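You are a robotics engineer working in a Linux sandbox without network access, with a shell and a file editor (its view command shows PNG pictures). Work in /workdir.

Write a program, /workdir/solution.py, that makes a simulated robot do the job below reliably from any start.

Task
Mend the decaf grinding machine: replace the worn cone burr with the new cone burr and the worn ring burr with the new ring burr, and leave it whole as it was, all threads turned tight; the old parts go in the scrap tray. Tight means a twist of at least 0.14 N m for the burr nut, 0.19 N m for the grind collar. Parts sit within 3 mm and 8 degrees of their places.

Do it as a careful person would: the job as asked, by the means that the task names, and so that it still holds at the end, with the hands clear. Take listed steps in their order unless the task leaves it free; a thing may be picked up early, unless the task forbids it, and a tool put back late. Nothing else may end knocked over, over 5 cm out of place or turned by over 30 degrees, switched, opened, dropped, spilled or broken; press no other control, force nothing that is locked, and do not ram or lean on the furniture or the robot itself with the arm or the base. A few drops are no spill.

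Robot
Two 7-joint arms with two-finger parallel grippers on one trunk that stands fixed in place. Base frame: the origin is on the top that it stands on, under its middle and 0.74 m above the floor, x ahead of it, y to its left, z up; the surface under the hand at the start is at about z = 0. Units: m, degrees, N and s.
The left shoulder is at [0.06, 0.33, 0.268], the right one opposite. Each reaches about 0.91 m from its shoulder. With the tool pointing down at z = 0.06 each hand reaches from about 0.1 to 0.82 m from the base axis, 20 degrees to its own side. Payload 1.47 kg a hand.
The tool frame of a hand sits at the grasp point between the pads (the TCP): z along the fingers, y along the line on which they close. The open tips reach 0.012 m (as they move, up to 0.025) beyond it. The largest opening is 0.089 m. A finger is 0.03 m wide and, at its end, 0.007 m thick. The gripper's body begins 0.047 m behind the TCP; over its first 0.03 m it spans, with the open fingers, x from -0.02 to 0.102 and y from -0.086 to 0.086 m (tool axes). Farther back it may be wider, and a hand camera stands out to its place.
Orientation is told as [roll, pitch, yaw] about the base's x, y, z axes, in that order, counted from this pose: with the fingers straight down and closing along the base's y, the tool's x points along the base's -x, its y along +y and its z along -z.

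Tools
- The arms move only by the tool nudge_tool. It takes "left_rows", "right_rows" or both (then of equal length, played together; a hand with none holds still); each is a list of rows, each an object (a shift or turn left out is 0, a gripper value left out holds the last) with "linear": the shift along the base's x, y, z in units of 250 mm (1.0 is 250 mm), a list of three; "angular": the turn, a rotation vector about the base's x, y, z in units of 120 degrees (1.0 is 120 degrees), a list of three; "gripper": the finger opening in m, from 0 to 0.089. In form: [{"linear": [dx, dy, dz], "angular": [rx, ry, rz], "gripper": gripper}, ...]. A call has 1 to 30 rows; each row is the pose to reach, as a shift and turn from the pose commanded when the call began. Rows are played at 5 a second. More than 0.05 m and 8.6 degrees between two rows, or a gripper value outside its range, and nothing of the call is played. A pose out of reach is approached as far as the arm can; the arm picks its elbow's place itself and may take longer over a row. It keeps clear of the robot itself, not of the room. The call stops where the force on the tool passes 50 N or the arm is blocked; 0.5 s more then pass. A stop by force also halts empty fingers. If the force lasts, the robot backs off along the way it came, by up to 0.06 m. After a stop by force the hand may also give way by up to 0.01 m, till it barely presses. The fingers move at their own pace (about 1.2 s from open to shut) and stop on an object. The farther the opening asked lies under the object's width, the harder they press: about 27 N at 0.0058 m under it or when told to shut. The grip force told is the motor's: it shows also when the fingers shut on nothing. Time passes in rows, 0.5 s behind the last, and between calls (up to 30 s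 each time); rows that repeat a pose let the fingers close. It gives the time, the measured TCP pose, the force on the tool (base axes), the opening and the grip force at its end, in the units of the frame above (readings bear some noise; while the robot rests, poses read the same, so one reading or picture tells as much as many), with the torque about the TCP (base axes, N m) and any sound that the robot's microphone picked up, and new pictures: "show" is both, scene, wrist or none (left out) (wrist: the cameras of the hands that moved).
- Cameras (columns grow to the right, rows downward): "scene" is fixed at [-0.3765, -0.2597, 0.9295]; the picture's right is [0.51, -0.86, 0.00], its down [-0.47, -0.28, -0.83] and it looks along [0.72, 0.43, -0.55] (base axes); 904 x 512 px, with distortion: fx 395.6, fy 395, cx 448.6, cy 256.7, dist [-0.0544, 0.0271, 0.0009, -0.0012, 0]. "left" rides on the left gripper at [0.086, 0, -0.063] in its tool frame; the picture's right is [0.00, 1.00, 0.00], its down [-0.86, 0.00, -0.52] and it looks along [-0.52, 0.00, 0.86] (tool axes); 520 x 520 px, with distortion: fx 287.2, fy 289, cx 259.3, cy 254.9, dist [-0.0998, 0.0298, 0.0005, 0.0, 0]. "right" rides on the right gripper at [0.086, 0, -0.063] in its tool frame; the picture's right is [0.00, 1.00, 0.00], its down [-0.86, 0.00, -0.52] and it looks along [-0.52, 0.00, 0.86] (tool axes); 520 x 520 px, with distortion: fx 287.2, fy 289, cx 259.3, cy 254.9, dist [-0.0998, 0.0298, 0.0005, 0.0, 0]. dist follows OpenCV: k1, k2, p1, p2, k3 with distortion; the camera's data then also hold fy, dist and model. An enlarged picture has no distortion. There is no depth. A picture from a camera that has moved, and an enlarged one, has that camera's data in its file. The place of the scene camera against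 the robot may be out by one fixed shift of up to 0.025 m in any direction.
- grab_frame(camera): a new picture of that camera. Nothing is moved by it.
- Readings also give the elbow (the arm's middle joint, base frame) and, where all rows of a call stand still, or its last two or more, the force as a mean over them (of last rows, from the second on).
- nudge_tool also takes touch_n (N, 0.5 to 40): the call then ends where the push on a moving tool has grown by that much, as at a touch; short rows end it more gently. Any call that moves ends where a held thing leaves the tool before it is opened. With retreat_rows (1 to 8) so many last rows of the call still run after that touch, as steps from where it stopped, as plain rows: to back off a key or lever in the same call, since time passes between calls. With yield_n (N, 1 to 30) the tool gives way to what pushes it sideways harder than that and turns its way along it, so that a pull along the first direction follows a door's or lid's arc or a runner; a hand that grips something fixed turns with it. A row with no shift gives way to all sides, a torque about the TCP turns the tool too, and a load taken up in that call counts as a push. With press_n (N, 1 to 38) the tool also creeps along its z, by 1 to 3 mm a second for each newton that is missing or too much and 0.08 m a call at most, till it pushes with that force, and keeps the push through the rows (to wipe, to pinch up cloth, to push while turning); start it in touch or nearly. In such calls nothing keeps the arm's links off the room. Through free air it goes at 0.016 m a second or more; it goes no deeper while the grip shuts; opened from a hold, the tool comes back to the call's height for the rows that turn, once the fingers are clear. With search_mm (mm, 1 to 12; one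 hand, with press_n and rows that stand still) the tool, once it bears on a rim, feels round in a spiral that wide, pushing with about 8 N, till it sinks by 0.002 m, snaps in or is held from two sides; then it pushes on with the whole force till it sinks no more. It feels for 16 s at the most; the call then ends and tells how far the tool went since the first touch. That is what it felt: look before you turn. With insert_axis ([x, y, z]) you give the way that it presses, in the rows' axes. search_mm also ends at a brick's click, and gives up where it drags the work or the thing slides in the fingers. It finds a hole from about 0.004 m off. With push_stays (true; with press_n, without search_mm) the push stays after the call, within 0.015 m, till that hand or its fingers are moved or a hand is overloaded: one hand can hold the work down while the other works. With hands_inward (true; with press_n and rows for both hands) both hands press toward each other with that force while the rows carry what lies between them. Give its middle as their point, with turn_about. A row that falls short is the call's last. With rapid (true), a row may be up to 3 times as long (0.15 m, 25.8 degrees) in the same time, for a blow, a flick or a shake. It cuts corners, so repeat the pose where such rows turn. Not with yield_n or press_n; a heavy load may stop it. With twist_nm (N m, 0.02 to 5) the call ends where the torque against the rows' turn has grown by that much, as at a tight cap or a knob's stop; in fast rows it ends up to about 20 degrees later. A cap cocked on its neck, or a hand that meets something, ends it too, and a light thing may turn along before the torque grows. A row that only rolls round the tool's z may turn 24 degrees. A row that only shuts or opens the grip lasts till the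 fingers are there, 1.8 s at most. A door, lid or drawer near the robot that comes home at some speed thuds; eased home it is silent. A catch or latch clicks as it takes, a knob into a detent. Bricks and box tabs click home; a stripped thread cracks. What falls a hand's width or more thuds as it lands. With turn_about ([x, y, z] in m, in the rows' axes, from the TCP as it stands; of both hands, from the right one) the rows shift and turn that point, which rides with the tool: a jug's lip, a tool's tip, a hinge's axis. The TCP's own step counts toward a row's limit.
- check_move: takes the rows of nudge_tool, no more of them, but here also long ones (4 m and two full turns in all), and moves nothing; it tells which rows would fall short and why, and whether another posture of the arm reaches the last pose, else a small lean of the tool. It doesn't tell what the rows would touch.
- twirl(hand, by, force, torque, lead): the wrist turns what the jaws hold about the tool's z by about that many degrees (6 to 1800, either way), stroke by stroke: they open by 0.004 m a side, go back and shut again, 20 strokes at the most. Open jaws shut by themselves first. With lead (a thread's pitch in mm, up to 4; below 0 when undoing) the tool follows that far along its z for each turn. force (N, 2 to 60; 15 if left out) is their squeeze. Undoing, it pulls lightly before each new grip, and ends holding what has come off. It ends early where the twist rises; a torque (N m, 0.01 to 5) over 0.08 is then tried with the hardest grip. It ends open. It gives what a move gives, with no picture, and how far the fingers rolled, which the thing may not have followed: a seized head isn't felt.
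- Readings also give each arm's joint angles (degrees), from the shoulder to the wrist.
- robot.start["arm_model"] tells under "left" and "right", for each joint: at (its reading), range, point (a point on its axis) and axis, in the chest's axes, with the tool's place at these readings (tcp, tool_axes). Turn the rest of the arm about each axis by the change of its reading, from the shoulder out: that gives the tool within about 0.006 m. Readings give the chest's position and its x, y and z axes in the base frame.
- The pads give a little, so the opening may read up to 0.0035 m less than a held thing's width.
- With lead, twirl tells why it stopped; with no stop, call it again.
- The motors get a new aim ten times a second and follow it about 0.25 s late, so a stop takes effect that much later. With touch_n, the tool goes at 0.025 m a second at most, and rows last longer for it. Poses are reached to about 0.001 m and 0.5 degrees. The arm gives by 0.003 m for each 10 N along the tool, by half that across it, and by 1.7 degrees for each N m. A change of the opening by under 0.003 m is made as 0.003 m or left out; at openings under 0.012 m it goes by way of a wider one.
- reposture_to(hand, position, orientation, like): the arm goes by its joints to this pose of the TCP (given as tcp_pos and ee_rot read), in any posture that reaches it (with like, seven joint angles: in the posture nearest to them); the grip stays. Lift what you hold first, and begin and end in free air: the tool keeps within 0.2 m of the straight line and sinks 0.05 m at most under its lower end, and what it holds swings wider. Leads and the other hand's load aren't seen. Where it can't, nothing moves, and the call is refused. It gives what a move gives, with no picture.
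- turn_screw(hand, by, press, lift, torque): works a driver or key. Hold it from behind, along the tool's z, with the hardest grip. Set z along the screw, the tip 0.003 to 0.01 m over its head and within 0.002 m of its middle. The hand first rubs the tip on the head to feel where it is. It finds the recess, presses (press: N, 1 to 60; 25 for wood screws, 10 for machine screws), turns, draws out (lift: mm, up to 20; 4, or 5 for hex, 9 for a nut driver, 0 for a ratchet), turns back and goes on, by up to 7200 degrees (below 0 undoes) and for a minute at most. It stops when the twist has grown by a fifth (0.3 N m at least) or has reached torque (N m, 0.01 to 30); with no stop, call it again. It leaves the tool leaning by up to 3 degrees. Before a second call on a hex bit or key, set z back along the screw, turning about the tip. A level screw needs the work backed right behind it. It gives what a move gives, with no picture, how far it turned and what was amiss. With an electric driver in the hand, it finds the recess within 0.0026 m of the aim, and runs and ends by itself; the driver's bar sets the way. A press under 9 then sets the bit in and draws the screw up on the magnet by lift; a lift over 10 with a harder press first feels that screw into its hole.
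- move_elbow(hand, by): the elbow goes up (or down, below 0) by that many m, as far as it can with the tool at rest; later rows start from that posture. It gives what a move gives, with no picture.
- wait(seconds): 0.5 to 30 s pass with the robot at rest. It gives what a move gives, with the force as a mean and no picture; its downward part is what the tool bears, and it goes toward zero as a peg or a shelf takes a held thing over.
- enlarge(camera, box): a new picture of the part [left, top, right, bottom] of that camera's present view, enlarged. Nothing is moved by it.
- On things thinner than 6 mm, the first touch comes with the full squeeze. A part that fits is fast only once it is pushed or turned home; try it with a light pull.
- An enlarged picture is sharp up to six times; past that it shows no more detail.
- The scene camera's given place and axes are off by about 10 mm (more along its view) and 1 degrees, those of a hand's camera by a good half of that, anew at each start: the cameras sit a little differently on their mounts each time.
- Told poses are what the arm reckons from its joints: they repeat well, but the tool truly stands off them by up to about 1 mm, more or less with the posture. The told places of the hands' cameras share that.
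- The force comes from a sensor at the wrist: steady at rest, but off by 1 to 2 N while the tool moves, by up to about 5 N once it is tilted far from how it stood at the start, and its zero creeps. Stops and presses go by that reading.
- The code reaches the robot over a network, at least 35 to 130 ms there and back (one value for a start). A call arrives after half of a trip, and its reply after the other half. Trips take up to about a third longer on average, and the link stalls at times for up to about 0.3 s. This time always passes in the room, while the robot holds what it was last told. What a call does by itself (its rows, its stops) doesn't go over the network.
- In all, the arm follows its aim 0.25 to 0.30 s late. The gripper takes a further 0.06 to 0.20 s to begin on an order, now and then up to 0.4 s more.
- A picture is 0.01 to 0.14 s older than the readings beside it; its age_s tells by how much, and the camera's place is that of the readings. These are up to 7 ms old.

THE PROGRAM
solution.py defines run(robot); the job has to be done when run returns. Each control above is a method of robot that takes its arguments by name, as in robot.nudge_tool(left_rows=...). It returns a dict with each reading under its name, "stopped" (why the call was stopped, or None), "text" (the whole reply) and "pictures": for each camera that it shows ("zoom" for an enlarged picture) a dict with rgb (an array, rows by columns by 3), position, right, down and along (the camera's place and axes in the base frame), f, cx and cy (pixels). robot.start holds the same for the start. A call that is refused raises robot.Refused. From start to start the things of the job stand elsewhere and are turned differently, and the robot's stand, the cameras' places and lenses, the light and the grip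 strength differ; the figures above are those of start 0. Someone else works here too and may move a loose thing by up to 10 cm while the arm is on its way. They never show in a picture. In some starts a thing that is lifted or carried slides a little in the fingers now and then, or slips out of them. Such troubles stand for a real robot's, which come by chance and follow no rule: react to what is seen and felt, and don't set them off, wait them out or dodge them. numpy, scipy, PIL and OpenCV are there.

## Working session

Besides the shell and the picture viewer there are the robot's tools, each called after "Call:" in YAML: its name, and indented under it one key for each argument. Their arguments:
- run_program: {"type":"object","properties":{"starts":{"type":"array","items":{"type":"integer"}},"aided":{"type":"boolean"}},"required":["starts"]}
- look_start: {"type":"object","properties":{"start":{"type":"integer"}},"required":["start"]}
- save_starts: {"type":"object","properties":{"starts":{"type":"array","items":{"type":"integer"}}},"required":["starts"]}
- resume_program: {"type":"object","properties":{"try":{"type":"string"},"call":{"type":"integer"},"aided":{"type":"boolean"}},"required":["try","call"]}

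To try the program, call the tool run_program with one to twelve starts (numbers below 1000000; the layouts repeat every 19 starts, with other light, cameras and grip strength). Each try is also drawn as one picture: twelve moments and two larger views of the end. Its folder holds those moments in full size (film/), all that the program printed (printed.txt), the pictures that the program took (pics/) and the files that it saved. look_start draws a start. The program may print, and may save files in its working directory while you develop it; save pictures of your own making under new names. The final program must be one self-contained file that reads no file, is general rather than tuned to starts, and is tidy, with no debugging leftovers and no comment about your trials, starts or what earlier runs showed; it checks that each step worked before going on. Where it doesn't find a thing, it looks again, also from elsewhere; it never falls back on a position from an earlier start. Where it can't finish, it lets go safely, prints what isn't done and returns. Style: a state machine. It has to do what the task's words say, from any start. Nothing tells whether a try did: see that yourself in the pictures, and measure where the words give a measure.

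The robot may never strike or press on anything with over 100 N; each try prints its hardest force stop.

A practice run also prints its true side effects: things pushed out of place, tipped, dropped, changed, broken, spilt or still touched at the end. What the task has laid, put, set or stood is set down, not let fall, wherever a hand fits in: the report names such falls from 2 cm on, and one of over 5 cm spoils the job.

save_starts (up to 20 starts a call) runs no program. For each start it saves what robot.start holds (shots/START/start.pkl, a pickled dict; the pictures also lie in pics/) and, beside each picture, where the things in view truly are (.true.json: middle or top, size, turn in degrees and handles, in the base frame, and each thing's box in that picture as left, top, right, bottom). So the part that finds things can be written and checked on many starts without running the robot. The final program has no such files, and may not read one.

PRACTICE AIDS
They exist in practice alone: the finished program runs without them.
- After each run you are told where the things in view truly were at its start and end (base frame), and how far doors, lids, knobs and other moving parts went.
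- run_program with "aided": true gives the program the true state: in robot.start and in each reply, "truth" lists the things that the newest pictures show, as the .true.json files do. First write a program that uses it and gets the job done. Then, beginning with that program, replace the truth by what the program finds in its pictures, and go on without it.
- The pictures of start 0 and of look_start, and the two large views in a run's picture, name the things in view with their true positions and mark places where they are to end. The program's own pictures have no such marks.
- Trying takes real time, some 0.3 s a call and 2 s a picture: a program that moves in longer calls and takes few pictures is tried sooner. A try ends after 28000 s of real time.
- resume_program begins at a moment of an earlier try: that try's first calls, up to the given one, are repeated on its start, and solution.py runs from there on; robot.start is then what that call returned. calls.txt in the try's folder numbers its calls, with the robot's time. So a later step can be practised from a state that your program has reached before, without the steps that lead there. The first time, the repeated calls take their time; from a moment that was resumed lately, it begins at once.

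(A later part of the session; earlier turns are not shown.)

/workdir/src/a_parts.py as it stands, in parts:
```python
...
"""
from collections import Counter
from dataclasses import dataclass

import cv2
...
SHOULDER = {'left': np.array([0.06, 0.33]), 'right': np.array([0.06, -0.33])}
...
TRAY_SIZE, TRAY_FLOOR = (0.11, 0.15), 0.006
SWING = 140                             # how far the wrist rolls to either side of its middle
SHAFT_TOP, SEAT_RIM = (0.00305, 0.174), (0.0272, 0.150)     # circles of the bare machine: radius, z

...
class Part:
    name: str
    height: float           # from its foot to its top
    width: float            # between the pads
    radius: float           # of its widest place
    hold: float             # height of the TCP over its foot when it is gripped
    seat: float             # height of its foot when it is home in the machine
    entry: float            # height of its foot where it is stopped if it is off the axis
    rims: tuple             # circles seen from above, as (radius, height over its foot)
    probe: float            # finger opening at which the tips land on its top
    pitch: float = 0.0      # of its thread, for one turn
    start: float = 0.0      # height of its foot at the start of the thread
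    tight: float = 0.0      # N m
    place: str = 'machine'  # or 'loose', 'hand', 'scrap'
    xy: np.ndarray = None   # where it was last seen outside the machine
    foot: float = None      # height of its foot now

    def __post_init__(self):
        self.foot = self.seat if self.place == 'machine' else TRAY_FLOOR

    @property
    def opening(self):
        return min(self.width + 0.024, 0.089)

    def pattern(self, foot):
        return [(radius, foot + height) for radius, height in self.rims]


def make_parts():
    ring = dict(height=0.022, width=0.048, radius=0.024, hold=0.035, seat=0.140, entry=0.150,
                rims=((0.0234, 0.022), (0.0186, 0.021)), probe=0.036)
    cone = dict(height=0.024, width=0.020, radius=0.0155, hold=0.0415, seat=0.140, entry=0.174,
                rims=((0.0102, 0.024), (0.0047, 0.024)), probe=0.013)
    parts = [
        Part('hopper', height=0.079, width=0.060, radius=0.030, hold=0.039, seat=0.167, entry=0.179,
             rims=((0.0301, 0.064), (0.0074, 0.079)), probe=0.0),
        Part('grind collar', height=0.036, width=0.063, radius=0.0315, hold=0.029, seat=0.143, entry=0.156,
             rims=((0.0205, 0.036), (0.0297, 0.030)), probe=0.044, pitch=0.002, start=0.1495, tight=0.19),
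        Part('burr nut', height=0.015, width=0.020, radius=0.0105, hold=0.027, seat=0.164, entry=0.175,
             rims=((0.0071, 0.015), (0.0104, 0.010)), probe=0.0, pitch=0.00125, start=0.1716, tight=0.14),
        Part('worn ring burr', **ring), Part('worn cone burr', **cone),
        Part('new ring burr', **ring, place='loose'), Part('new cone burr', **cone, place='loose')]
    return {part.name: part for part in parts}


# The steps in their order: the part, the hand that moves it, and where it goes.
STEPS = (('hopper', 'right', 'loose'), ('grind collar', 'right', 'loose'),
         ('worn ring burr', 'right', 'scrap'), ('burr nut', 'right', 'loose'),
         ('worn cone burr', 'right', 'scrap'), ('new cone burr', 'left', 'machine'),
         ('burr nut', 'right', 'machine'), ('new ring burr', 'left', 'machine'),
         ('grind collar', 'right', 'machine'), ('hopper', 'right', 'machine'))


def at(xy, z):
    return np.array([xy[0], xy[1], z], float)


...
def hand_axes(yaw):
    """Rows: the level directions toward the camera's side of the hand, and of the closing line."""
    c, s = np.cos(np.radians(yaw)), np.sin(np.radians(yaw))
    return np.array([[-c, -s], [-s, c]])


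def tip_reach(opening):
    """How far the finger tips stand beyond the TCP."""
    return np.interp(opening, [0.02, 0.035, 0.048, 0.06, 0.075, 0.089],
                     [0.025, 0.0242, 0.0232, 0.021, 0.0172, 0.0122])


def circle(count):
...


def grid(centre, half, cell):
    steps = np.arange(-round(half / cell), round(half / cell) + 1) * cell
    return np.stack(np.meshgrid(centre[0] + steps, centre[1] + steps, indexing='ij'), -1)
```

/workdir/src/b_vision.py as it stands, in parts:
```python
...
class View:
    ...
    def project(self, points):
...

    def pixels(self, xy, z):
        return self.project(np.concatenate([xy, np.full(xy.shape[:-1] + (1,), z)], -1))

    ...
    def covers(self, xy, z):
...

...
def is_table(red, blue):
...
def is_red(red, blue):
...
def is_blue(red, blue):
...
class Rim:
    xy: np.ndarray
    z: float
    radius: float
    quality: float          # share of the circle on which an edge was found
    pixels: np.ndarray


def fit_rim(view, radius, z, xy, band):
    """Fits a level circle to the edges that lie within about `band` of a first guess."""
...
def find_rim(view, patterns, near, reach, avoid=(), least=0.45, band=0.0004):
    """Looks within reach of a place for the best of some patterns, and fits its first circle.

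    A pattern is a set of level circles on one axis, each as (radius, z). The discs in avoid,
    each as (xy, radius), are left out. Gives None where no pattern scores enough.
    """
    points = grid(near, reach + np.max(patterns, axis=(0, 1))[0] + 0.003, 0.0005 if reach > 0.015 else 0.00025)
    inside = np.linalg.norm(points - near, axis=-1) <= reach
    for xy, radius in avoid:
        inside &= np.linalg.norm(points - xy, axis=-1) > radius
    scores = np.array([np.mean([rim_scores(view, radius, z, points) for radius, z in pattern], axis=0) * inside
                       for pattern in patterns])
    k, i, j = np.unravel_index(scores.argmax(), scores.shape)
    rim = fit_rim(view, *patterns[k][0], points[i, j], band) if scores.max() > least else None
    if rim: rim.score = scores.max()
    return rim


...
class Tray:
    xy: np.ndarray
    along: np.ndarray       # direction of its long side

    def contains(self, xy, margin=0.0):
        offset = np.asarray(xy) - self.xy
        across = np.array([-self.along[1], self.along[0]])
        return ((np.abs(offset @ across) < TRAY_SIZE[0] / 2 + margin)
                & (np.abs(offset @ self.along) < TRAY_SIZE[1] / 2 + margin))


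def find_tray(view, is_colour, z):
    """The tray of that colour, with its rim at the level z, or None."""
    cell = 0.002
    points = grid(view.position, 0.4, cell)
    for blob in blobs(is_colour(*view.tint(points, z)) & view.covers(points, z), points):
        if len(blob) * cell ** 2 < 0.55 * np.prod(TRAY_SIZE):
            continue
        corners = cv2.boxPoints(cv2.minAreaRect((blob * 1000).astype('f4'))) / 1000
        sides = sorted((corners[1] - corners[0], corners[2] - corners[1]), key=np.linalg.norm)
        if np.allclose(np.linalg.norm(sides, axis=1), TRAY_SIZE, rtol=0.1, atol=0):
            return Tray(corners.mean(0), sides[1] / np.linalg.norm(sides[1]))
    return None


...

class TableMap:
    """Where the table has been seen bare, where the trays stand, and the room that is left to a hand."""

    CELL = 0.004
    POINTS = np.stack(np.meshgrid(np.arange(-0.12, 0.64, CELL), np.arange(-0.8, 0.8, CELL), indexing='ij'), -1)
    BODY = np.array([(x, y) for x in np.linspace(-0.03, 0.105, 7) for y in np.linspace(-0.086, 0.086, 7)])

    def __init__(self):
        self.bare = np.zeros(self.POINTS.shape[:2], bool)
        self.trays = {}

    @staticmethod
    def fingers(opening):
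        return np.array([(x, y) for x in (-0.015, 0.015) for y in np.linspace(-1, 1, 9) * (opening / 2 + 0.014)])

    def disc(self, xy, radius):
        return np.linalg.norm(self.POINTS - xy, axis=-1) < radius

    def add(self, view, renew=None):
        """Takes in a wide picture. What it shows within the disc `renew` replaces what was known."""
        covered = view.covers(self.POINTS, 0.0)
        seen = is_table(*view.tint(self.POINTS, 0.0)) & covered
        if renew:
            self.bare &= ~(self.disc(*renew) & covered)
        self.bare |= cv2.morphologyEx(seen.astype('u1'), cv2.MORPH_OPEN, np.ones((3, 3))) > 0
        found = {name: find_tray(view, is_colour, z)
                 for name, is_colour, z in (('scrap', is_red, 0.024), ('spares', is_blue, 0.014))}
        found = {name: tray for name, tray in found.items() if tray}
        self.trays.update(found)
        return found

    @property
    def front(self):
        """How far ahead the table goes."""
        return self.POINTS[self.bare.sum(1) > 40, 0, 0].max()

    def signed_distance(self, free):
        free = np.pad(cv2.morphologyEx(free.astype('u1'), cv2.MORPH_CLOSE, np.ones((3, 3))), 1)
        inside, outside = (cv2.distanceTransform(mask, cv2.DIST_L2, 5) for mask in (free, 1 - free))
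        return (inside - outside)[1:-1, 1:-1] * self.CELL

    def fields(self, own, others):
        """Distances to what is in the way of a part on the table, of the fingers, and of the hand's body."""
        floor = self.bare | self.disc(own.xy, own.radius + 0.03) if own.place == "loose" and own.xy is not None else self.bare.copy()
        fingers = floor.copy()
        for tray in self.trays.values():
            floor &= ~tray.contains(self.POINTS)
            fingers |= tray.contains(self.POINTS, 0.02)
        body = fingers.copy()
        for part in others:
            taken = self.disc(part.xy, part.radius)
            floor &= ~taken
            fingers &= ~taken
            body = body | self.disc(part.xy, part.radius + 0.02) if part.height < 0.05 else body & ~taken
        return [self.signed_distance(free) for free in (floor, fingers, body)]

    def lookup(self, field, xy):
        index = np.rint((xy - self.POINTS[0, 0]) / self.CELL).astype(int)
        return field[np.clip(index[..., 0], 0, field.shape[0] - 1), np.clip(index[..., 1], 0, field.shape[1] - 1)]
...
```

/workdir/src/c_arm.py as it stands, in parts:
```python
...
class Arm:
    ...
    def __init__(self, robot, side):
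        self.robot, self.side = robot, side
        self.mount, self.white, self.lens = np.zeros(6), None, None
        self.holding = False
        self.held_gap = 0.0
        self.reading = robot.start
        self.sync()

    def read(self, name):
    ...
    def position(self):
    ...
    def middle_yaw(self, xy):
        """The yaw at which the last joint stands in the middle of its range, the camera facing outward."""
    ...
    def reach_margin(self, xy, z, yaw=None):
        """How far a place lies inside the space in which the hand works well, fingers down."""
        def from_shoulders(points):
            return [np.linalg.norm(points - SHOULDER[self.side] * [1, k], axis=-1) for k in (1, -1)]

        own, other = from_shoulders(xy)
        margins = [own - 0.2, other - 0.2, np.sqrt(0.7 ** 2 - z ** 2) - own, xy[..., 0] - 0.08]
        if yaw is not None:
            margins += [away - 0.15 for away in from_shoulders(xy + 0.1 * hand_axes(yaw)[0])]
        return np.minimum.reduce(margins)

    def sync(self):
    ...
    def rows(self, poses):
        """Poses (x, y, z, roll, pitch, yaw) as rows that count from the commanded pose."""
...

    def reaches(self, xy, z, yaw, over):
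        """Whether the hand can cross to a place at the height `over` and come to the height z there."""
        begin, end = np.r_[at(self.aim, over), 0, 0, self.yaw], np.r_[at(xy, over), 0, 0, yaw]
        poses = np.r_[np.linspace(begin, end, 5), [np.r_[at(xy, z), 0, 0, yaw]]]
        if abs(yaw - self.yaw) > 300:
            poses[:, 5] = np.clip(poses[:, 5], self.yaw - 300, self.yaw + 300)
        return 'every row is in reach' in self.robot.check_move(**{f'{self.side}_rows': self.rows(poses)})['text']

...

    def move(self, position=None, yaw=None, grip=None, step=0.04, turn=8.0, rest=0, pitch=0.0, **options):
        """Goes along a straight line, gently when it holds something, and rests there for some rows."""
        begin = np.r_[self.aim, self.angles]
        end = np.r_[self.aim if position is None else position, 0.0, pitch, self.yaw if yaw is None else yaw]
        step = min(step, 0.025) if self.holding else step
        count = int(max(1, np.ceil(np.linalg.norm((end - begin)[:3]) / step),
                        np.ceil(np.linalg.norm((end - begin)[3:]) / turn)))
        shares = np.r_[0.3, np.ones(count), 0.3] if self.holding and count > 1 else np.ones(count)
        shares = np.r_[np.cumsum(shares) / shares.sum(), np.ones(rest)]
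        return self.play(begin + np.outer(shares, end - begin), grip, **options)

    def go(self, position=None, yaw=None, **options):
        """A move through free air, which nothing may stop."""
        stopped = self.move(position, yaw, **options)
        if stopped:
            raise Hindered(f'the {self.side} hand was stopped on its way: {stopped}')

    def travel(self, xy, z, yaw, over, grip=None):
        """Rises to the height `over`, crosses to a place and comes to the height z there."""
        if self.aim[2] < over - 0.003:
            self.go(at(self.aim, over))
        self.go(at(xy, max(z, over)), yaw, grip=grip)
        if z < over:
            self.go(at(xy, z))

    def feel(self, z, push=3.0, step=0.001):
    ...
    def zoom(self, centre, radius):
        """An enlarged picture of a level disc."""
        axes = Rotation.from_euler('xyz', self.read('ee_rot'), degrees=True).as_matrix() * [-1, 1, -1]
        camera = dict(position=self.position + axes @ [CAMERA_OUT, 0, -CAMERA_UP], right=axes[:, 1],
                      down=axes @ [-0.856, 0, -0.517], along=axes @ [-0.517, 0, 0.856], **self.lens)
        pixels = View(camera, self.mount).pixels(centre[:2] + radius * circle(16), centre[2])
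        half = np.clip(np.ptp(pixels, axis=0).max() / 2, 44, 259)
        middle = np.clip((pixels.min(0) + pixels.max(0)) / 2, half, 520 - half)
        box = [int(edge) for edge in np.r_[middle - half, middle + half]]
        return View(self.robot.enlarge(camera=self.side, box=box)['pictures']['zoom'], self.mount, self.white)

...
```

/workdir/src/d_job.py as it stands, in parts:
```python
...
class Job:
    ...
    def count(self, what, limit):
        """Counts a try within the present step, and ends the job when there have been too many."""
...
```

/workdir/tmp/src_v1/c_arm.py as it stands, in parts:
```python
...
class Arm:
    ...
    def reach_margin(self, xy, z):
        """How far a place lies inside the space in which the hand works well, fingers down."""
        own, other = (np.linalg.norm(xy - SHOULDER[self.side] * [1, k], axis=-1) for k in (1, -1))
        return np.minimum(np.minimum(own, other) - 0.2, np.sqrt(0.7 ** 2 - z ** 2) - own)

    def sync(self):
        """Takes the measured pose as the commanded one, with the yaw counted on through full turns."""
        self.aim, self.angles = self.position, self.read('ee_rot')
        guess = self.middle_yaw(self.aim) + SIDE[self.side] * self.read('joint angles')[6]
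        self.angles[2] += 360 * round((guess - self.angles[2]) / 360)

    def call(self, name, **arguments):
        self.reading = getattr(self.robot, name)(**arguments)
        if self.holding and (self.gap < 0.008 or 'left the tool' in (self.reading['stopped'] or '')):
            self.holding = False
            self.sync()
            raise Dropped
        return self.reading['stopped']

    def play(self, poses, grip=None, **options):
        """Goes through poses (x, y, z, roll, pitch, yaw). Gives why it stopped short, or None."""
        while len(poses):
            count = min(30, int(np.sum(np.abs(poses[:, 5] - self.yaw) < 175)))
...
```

View /workdir/tmp/a.png

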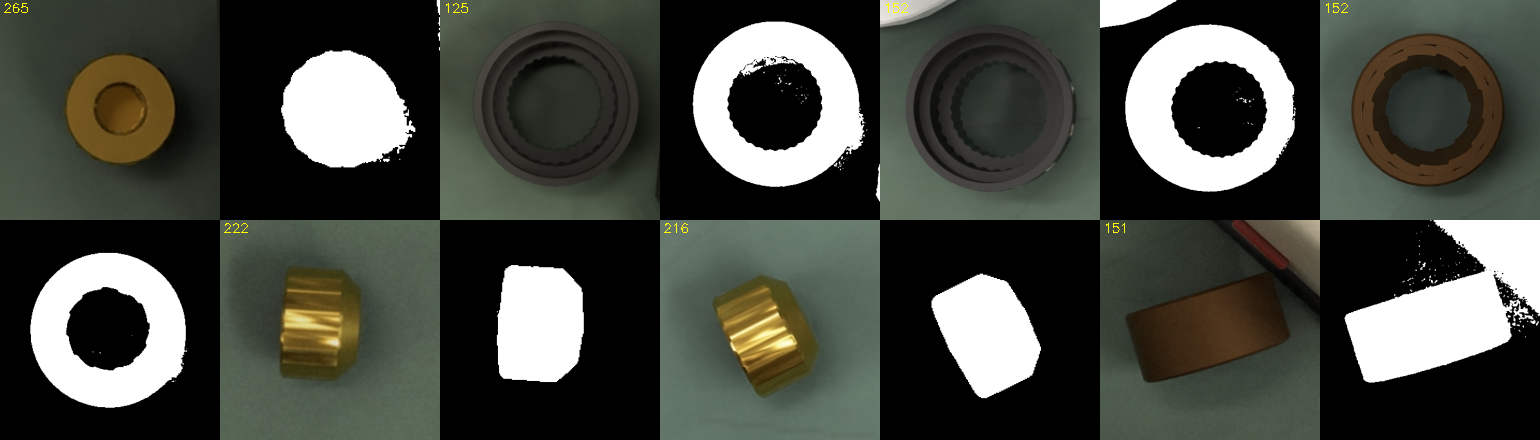

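```bash
cd /workdir; grep -h "seen_in_hand.* None" runs/026*/log.txt | wc -l; grep -h "seen_in_hand" runs/026*/log.txt | wc -l; rm -rf tmp/src_v2; cp -r src tmp/src_v2
python3 - <<'E'
import re
def sub(path, pairs):
    s=open(path).read()
    for a,b in pairs:
        assert s.count(a)==1,(path,a,s.count(a))
        s=s.replace(a,b)
    open(path,'w').write(s)

sub('src/a_parts.py',[
("from collections import Counter\n","from collections import Counter\nfrom contextlib import suppress\n"),
("SWING = 140                             # how far the wrist rolls to either side of its middle\n",
 "SWING = 140                             # how far the wrist rolls to either side of its middle\n"
 "LEANS = (0, -10, 10, -20, 20, -30, 35, 50)      # of the hand, about the line on which the fingers close\n"),
("""    rims: tuple             # circles seen from above, as (radius, height over its foot)
""","""    rims: tuple             # circles seen from above, as (radius, height over its foot)
    under: tuple            # radii of the circles on its underside
    outline: tuple          # seen from the side, as (radius, height over its foot)
"""),
("""    foot: float = None      # height of its foot now
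""","""    foot: float = None      # height of its foot now, or of what it lies on
    pose: str = 'upright'   # or 'inverted', 'lying', 'unknown'
    heading: np.ndarray = None      # where its top points when it lies
"""),
("""    def pattern(self, foot):
        return [(radius, foot + height) for radius, height in self.rims]
""","""    @property
    def top(self):
        size = self.height if self.pose in ('upright', 'inverted') else max(self.height, 2 * self.radius)
        return self.foot + size

    def pattern(self, foot, pose='upright'):
        \"\"\"The circles that it shows from above when it stands on that level, as (radius, z).\"\"\"
        if pose == 'inverted':
            return [(radius, foot + self.height) for radius in self.under]
        return [(radius, foot + height) for radius, height in self.rims]

    def grip_point(self, yaw, lean):
        \"\"\"Where the TCP has to be to grip it outside the machine, with the hand in that attitude.\"\"\"
        if self.pose == 'upright' and not lean:
            return at(self.xy, self.foot + self.hold)
        high = self.radius if self.pose == 'lying' else 0.66 * self.height
        sin, cos = np.sin(np.radians(abs(lean))), np.cos(np.radians(lean))
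        # A small part is taken near the pads' lowest corner, which stays 2 mm over the table.
        from_edge = min(0.015, (high - 0.002) / (sin + cos))
        from_tip = min(0.01, (high - 0.002 - from_edge * sin) / cos)
        on_pad = [np.sign(lean) * (from_edge - 0.015), 0, tip_reach(self.width) - from_tip]
        return at(self.xy, self.foot + high) - tool_axes(yaw, lean) @ on_pad

    def righting_lean(self, yaw, lean):
        \"\"\"The lean at which to set it down from such a grip, so that it makes a quarter turn toward upright.\"\"\"
        if self.pose == 'inverted':
            return {-30: 50, 50: -30}.get(lean, lean)
        if self.pose == 'lying':
            return ({-20: 50, -30: 50} if self.heading @ hand_axes(yaw)[0] > 0 else {50: -20}).get(lean, lean)
        return lean
"""),
("rims=((0.0234, 0.022), (0.0186, 0.021)), probe=0.036)","rims=((0.0234, 0.022), (0.0186, 0.021)), under=(0.0237, 0.0174),\n                outline=((0.024, 0.0), (0.024, 0.022)), probe=0.036)"),
("rims=((0.0102, 0.024), (0.0047, 0.024)), probe=0.013)","rims=((0.0102, 0.024), (0.0047, 0.024)), under=(0.0150, 0.0047),\n                outline=((0.0155, 0.0), (0.0102, 0.015), (0.0102, 0.024)), probe=0.013)"),
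("rims=((0.0301, 0.064), (0.0074, 0.079)), probe=0.0),","rims=((0.0301, 0.064), (0.0074, 0.079)), under=(0.0300, 0.0190),\n             outline=((0.019, 0.0), (0.030, 0.012), (0.030, 0.064), (0.007, 0.065), (0.007, 0.079)), probe=0.0),"),
("rims=((0.0205, 0.036), (0.0297, 0.030)), probe=0.044, pitch=0.002, start=0.1495, tight=0.19),",
 "rims=((0.0205, 0.036), (0.0297, 0.030)), under=(0.0283, 0.0313, 0.0238),\n             outline=((0.0315, 0.0), (0.0315, 0.030), (0.028, 0.036)), probe=0.044,\n             pitch=0.002, start=0.1495, tight=0.19),"),
("seat=0.164, entry=0.175,","seat=0.164, entry=0.1746,"),
("rims=((0.0071, 0.015), (0.0104, 0.010)), probe=0.0, pitch=0.00125, start=0.1716, tight=0.14),",
 "rims=((0.0071, 0.015), (0.0104, 0.010)), under=(0.0099, 0.0051),\n             outline=((0.0105, 0.0), (0.0105, 0.0115), (0.0071, 0.015)), probe=0.0,\n             pitch=0.00125, start=0.1716, tight=0.14),"),
("""

def at(xy, z):""","""GOALS = {'loose': 'take the {} off', 'scrap': 'put the {} in the scrap tray', 'machine': 'fit the {}'}


def at(xy, z):"""),
("""def tip_reach(opening):""","""def tool_axes(yaw, lean, roll=0.0):
    \"\"\"Columns: the tool's x, y and z. A lean above 0 lifts the camera's side of the hand.\"\"\"
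    return Rotation.from_euler('xyz', [roll, lean, yaw], degrees=True).as_matrix() * [-1, 1, -1]


def tip_reach(opening):"""),
("""def grid(centre, half, cell):""","""def hand_points(opening, yaw, lean):
    \"\"\"Points on the fingers, the hand's body and the wrist, counted from the TCP.\"\"\"
    tip = tip_reach(opening - 0.02)
    fingers = [(x, side * (opening / 2 + out), z) for x in (-0.015, 0.015) for side in (-1, 1)
               for out, z in ((0.0, tip), (0.008, tip), (0.016, 0.0), (0.03, -0.025))]
    body = [(x, y, -0.047) for x in np.linspace(-0.025, 0.105, 5) for y in np.linspace(-0.086, 0.086, 6)]
    back = [(x, y, -0.1) for x in (-0.04, 0.105) for y in np.linspace(-0.06, 0.06, 4)]
    wrist = [(*(radius * spoke), z) for radius, z in ((0.05, -0.16), (0.09, -0.25)) for spoke in circle(8)]
    return np.array(fingers + body + back + wrist) @ tool_axes(yaw, lean).T


def grid(centre, half, cell):"""),
])

s=open('src/b_vision.py').read()
s=s.replace("""    pixels: np.ndarray

""","""    pixels: np.ndarray
    score: float = 0.0      # how well the whole pattern fitted that it belongs to

""")
s=s.replace("""    rim = fit_rim(view, *patterns[k][0], points[i, j], band) if scores.max() > least else None
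    if rim: rim.score = scores.max()
    return rim
""","""    if scores.max() <= least:
        return None
    rim = fit_rim(view, *patterns[k][0], points[i, j], band)
    rim.score = scores.max()
    return rim


def find_outline(part, mask, points, allowed):
    \"\"\"Fits the part's outline, standing on an end or lying, to a mask over a grid of points.

    Gives its middle and the heading of its top (None if it stands), or None where nothing fits.
    \"\"\"
    cell = points[1, 0, 0] - points[0, 0, 0]
    offsets = grid((0, 0), np.hypot(part.radius, part.height / 2) + 0.004, cell)
    radii, heights = np.transpose(part.outline)
    out = np.linalg.norm(offsets, axis=-1)
    shapes = [(None, out < part.radius, out > 0.75 * part.radius)]
    for heading in circle(72):
        wide = np.interp(offsets @ heading + part.height / 2, heights, radii, left=0, right=0)
        shapes.append((heading, np.abs(offsets @ [-heading[1], heading[0]]) < wide, True))
    best, found = 0.55, None
    for heading, inside, solid in shapes:
        around = ~inside & (cv2.distanceTransform((~inside).astype('u1'), cv2.DIST_L2, 5) * cell < 0.003)
        kernel = (inside & solid) / (inside & solid).sum() - around / around.sum()
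        scores = cv2.filter2D(mask.astype('f4'), -1, kernel.astype('f4')) * allowed
        if scores.max() > best:
            best, found = scores.max(), (points[np.unravel_index(scores.argmax(), scores.shape)], heading)
    return found
""")
s=s.replace("""    along: np.ndarray       # direction of its long side

    def contains(self, xy, margin=0.0):
        offset = np.asarray(xy) - self.xy
        across = np.array([-self.along[1], self.along[0]])
        return ((np.abs(offset @ across) < TRAY_SIZE[0] / 2 + margin)
                & (np.abs(offset @ self.along) < TRAY_SIZE[1] / 2 + margin))
""","""    along: np.ndarray       # direction of its long side
    rim: float              # its height

    def inside(self, xy):
        \"\"\"How far points lie inside its outer edge.\"\"\"
        offset = np.asarray(xy) - self.xy
        return np.minimum(TRAY_SIZE[0] / 2 - np.abs(offset @ [-self.along[1], self.along[0]]),
                          TRAY_SIZE[1] / 2 - np.abs(offset @ self.along))
""")
s=s.replace("sides[1] / np.linalg.norm(sides[1]))","sides[1] / np.linalg.norm(sides[1]), z + 0.002)")
s=s[:s.index('class TableMap:')]+'''class TableMap:
    """Where the table has been seen bare and where the trays stand. All else counts as tall."""

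    CELL, TALL = 0.004, 0.18
    POINTS = np.stack(np.meshgrid(np.arange(-0.12, 0.64, CELL), np.arange(-0.8, 0.8, CELL), indexing='ij'), -1)

    def __init__(self):
        self.bare = np.zeros(self.POINTS.shape[:2], bool)
        self.trays = {}
        self.front = None       # how far ahead the table goes
        self.distances = None   # to what is tall, below 0 within it

    def add(self, view, renew=None):
        """Takes in a wide picture. What it shows within the disc `renew` replaces what was known."""
        covered = view.covers(self.POINTS, 0.0)
        seen = is_table(*view.tint(self.POINTS, 0.0)) & covered
        if renew:
            self.bare &= ~covered | (np.linalg.norm(self.POINTS - renew[0], axis=-1) > renew[1])
        self.bare |= cv2.morphologyEx(seen.astype('u1'), cv2.MORPH_OPEN, np.ones((3, 3))) > 0
        found = {name: find_tray(view, is_colour, z)
                 for name, is_colour, z in (('scrap', is_red, 0.024), ('spares', is_blue, 0.014))}
        found = {name: tray for name, tray in found.items() if tray}
        self.trays.update(found)
        low = np.any([self.bare] + [tray.inside(self.POINTS) > -0.02 for tray in self.trays.values()], axis=0)
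        low = np.pad(cv2.morphologyEx(low.astype('u1'), cv2.MORPH_CLOSE, np.ones((3, 3))), 1)
        inside, outside = (cv2.distanceTransform(mask, cv2.DIST_L2, 5) for mask in (low, 1 - low))
        self.distances = (inside - outside)[1:-1, 1:-1] * self.CELL
        self.front = self.POINTS[self.bare.sum(1) > 40, 0, 0].max(initial=0.0)
        return found

    def clearance(self, points, parts):
        """How far points in space stay from what stands on the table, and from the counter beyond it."""
        xy, z = points[..., :2], points[..., 2]
        index = np.clip(np.rint((xy - self.POINTS[0, 0]) / self.CELL).astype(int), 0, np.array(self.bare.shape) - 1)
        things = [(self.distances[index[..., 0], index[..., 1]], self.TALL)]
        things += [(np.abs(tray.inside(xy) - 0.002) - 0.002, tray.rim) for tray in self.trays.values()]
        things += [(np.linalg.norm(xy - part.xy, axis=-1) - part.radius, part.top) for part in parts]
        gaps = [np.maximum(beside, z - top) for beside, top in things]
        return np.min(gaps + [self.front + 0.05 - xy[..., 0]], axis=0)

    def strange(self, view, points, z, parts):
        """Where a picture shows something at the level z although only the table or a tray should be there."""
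        tint = view.tint(points, z)
        mask = view.covers(points, z) & ~(is_table(*tint) | is_blue(*tint) | is_red(*tint))
        rays = at(points[mask], z)
        shares = np.linspace(0, (self.TALL - z) / (view.position[2] - z), 8)[:, None, None]
        mask[mask] = self.clearance(rays + shares * (view.position - rays), parts).min(0) > 0
        return mask


'''
s=s.replace("""        return self.project(np.concatenate([xy, np.full(xy.shape[:-1] + (1,), z)], -1))""","""        return self.project(at(xy, z))""")
open('src/b_vision.py','w').write(s)
sub('src/a_parts.py',[("""    return np.array([xy[0], xy[1], z], float)
""","""    \"\"\"One place or many, at the height z.\"\"\"
    xy = np.asarray(xy, float)[..., :2]
    return np.concatenate([xy, np.full(xy.shape[:-1] + (1,), z)], -1)
""")])

sub('src/c_arm.py',[
("        self.held_gap = 0.0\n","        self.held_gap = self.lean = 0.0\n"),
("""        def from_shoulders(points):
            return [np.linalg.norm(points - SHOULDER[self.side] * [1, k], axis=-1) for k in (1, -1)]

        own, other = from_shoulders(xy)
        margins = [own - 0.2, other - 0.2, np.sqrt(0.7 ** 2 - z ** 2) - own, xy[..., 0] - 0.08]
        if yaw is not None:
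            margins += [away - 0.15 for away in from_shoulders(xy + 0.1 * hand_axes(yaw)[0])]
        return np.minimum.reduce(margins)
""","""        own, other = (np.linalg.norm(xy - SHOULDER[self.side] * [1, k], axis=-1) for k in (1, -1))
        margins = [own - 0.2, other - 0.2, np.sqrt(0.7 ** 2 - z ** 2) - own, xy[..., 0] - 0.08]
        return np.min(margins if yaw is None else margins + [self.camera_margin(xy, yaw)], axis=0)

    @staticmethod
    def camera_margin(xy, yaw):
        \"\"\"How well the camera's side of the hand keeps off both shoulders.\"\"\"
        camera = xy + 0.1 * hand_axes(yaw)[0]
        return np.min([np.linalg.norm(camera - shoulder, axis=-1) for shoulder in SHOULDER.values()], axis=0) - 0.15

    def swing(self, xy):
        \"\"\"The least and the greatest yaw between which the hand can roll at a place.\"\"\"
        limits = []
        for step in (-10, 10):
            yaw = middle = self.middle_yaw(xy)
            while abs(yaw - middle) < SWING - 5 and self.camera_margin(xy, yaw + step) > 0:
                yaw += step
            limits.append(yaw)
        return limits
"""),
("""    def reaches(self, xy, z, yaw, over):
        \"\"\"Whether the hand can cross to a place at the height `over` and come to the height z there.\"\"\"
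        begin, end = np.r_[at(self.aim, over), 0, 0, self.yaw], np.r_[at(xy, over), 0, 0, yaw]
        poses = np.r_[np.linspace(begin, end, 5), [np.r_[at(xy, z), 0, 0, yaw]]]
        if abs(yaw - self.yaw) > 300:
            poses[:, 5] = np.clip(poses[:, 5], self.yaw - 300, self.yaw + 300)
""","""    def reaches(self, target, yaw, lean, over):
        \"\"\"Whether the hand can cross to a place at the height `over`, lean there and come down to it.\"\"\"
        begin, end = np.r_[at(self.aim, over), 0, 0, self.yaw], np.r_[at(target, over), 0, 0, yaw]
        poses = np.r_[np.linspace(begin, end, 5), [np.r_[at(target, over), 0, lean, yaw], np.r_[target, 0, lean, yaw]]]
        poses[:, 5] = np.clip(poses[:, 5], self.yaw - 300, self.yaw + 300)
"""),
("""    def move(self, position=None, yaw=None, grip=None, step=0.04, turn=8.0, rest=0, pitch=0.0, **options):
        \"\"\"Goes along a straight line, gently when it holds something, and rests there for some rows.\"\"\"
        begin = np.r_[self.aim, self.angles]
        end = np.r_[self.aim if position is None else position, 0.0, pitch, self.yaw if yaw is None else yaw]
        step = min(step, 0.025) if self.holding else step
""","""    def move(self, position, yaw=None, grip=None, step=0.04, turn=8.0, rest=0, **options):
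        \"\"\"Goes along a straight line, gently downward or with a part, and rests there for some rows.\"\"\"
        begin = np.r_[self.aim, self.angles]
        end = np.r_[position, 0.0, self.lean, self.yaw if yaw is None else yaw]
        step = min(step, 0.025) if self.holding or end[2] < min(begin[2], 0.22) else step
"""),
("    def go(self, position=None, yaw=None, **options):","    def go(self, position, yaw=None, **options):"),
("""    def travel(self, xy, z, yaw, over, grip=None):
        \"\"\"Rises to the height `over`, crosses to a place and comes to the height z there.\"\"\"
        if self.aim[2] < over - 0.003:
            self.go(at(self.aim, over))
        self.go(at(xy, max(z, over)), yaw, grip=grip)
        if z < over:
            self.go(at(xy, z))
""","""    def rise(self, z):
        if self.aim[2] < z - 0.003:
            self.go(at(self.aim, z))

    def set_lean(self, lean):
        if lean != self.lean:
            self.lean = lean
            self.go(self.aim)

    def travel(self, target, yaw, over, lean=0):
        \"\"\"Rises to the height `over`, crosses to a place with the fingers down, leans there and comes down.\"\"\"
        self.rise(over)
        self.set_lean(0)
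        self.go(at(target, max(target[2], over)), yaw)
        self.set_lean(lean)
        if target[2] < over:
            self.go(target)
"""),
("""        axes = Rotation.from_euler('xyz', self.read('ee_rot'), degrees=True).as_matrix() * [-1, 1, -1]
""","""        axes = tool_axes(*self.read('ee_rot')[::-1])
"""),
])
E
```

```text
1
329
```

```bash
cd /workdir; for f in runs/026*/log.txt; do sed -n '/== insert new cone/,/== let_go/p' $f | grep touch | sed -E "s/.*p=([^ ]+) .*F=([^ ]+) .*g=[0-9.]+ ?(stopped in row ([0-9]+))?.*/\1 F\2 r\4/" | awk -F'[, ]' '$3<205' | tr '\n' '|'; echo; done
```

```text
170.8,-47.4,190.8 F0.1,-0.6,-0.7 r|171.0,-47.7,181.8 F0.1,-0.3,-0.1 r11|
213.6,20.4,190.1 F0.3,-0.6,-0.9 r|213.7,20.5,189.6 F0.2,-0.3,-0.8 r2|213.0,20.5,189.5 F0.5,-0.2,-0.9 r|213.2,20.7,181.7 F-0.1,0.4,0.2 r11|
242.9,32.7,189.2 F0.2,0.7,-0.5 r|242.9,32.5,181.7 F0.3,0.5,0.9 r11|
289.5,-45.9,189.6 F0.4,0.1,-0.5 r|289.8,-46.2,181.2 F0.6,0.3,0.5 r12|
259.3,80.9,190.6 F0.1,-0.4,-0.6 r|259.5,80.8,181.6 F-0.1,-0.2,0.4 r12|
291.3,-7.3,189.1 F0.4,0.2,-0.6 r|291.3,-7.2,181.2 F0.1,0.3,0.7 r12|
294.6,54.1,188.6 F0.2,-0.1,-1.1 r|294.6,54.0,181.0 F0.1,-0.2,0.4 r10|


237.1,82.1,189.6 F-0.6,-0.5,0.3 r|236.7,81.9,181.0 F-0.6,-0.7,1.3 r12|
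270.6,-16.5,189.8 F-0.1,-0.1,-0.5 r|271.1,-16.8,181.5 F-0.4,0.1,0.4 r11|
```

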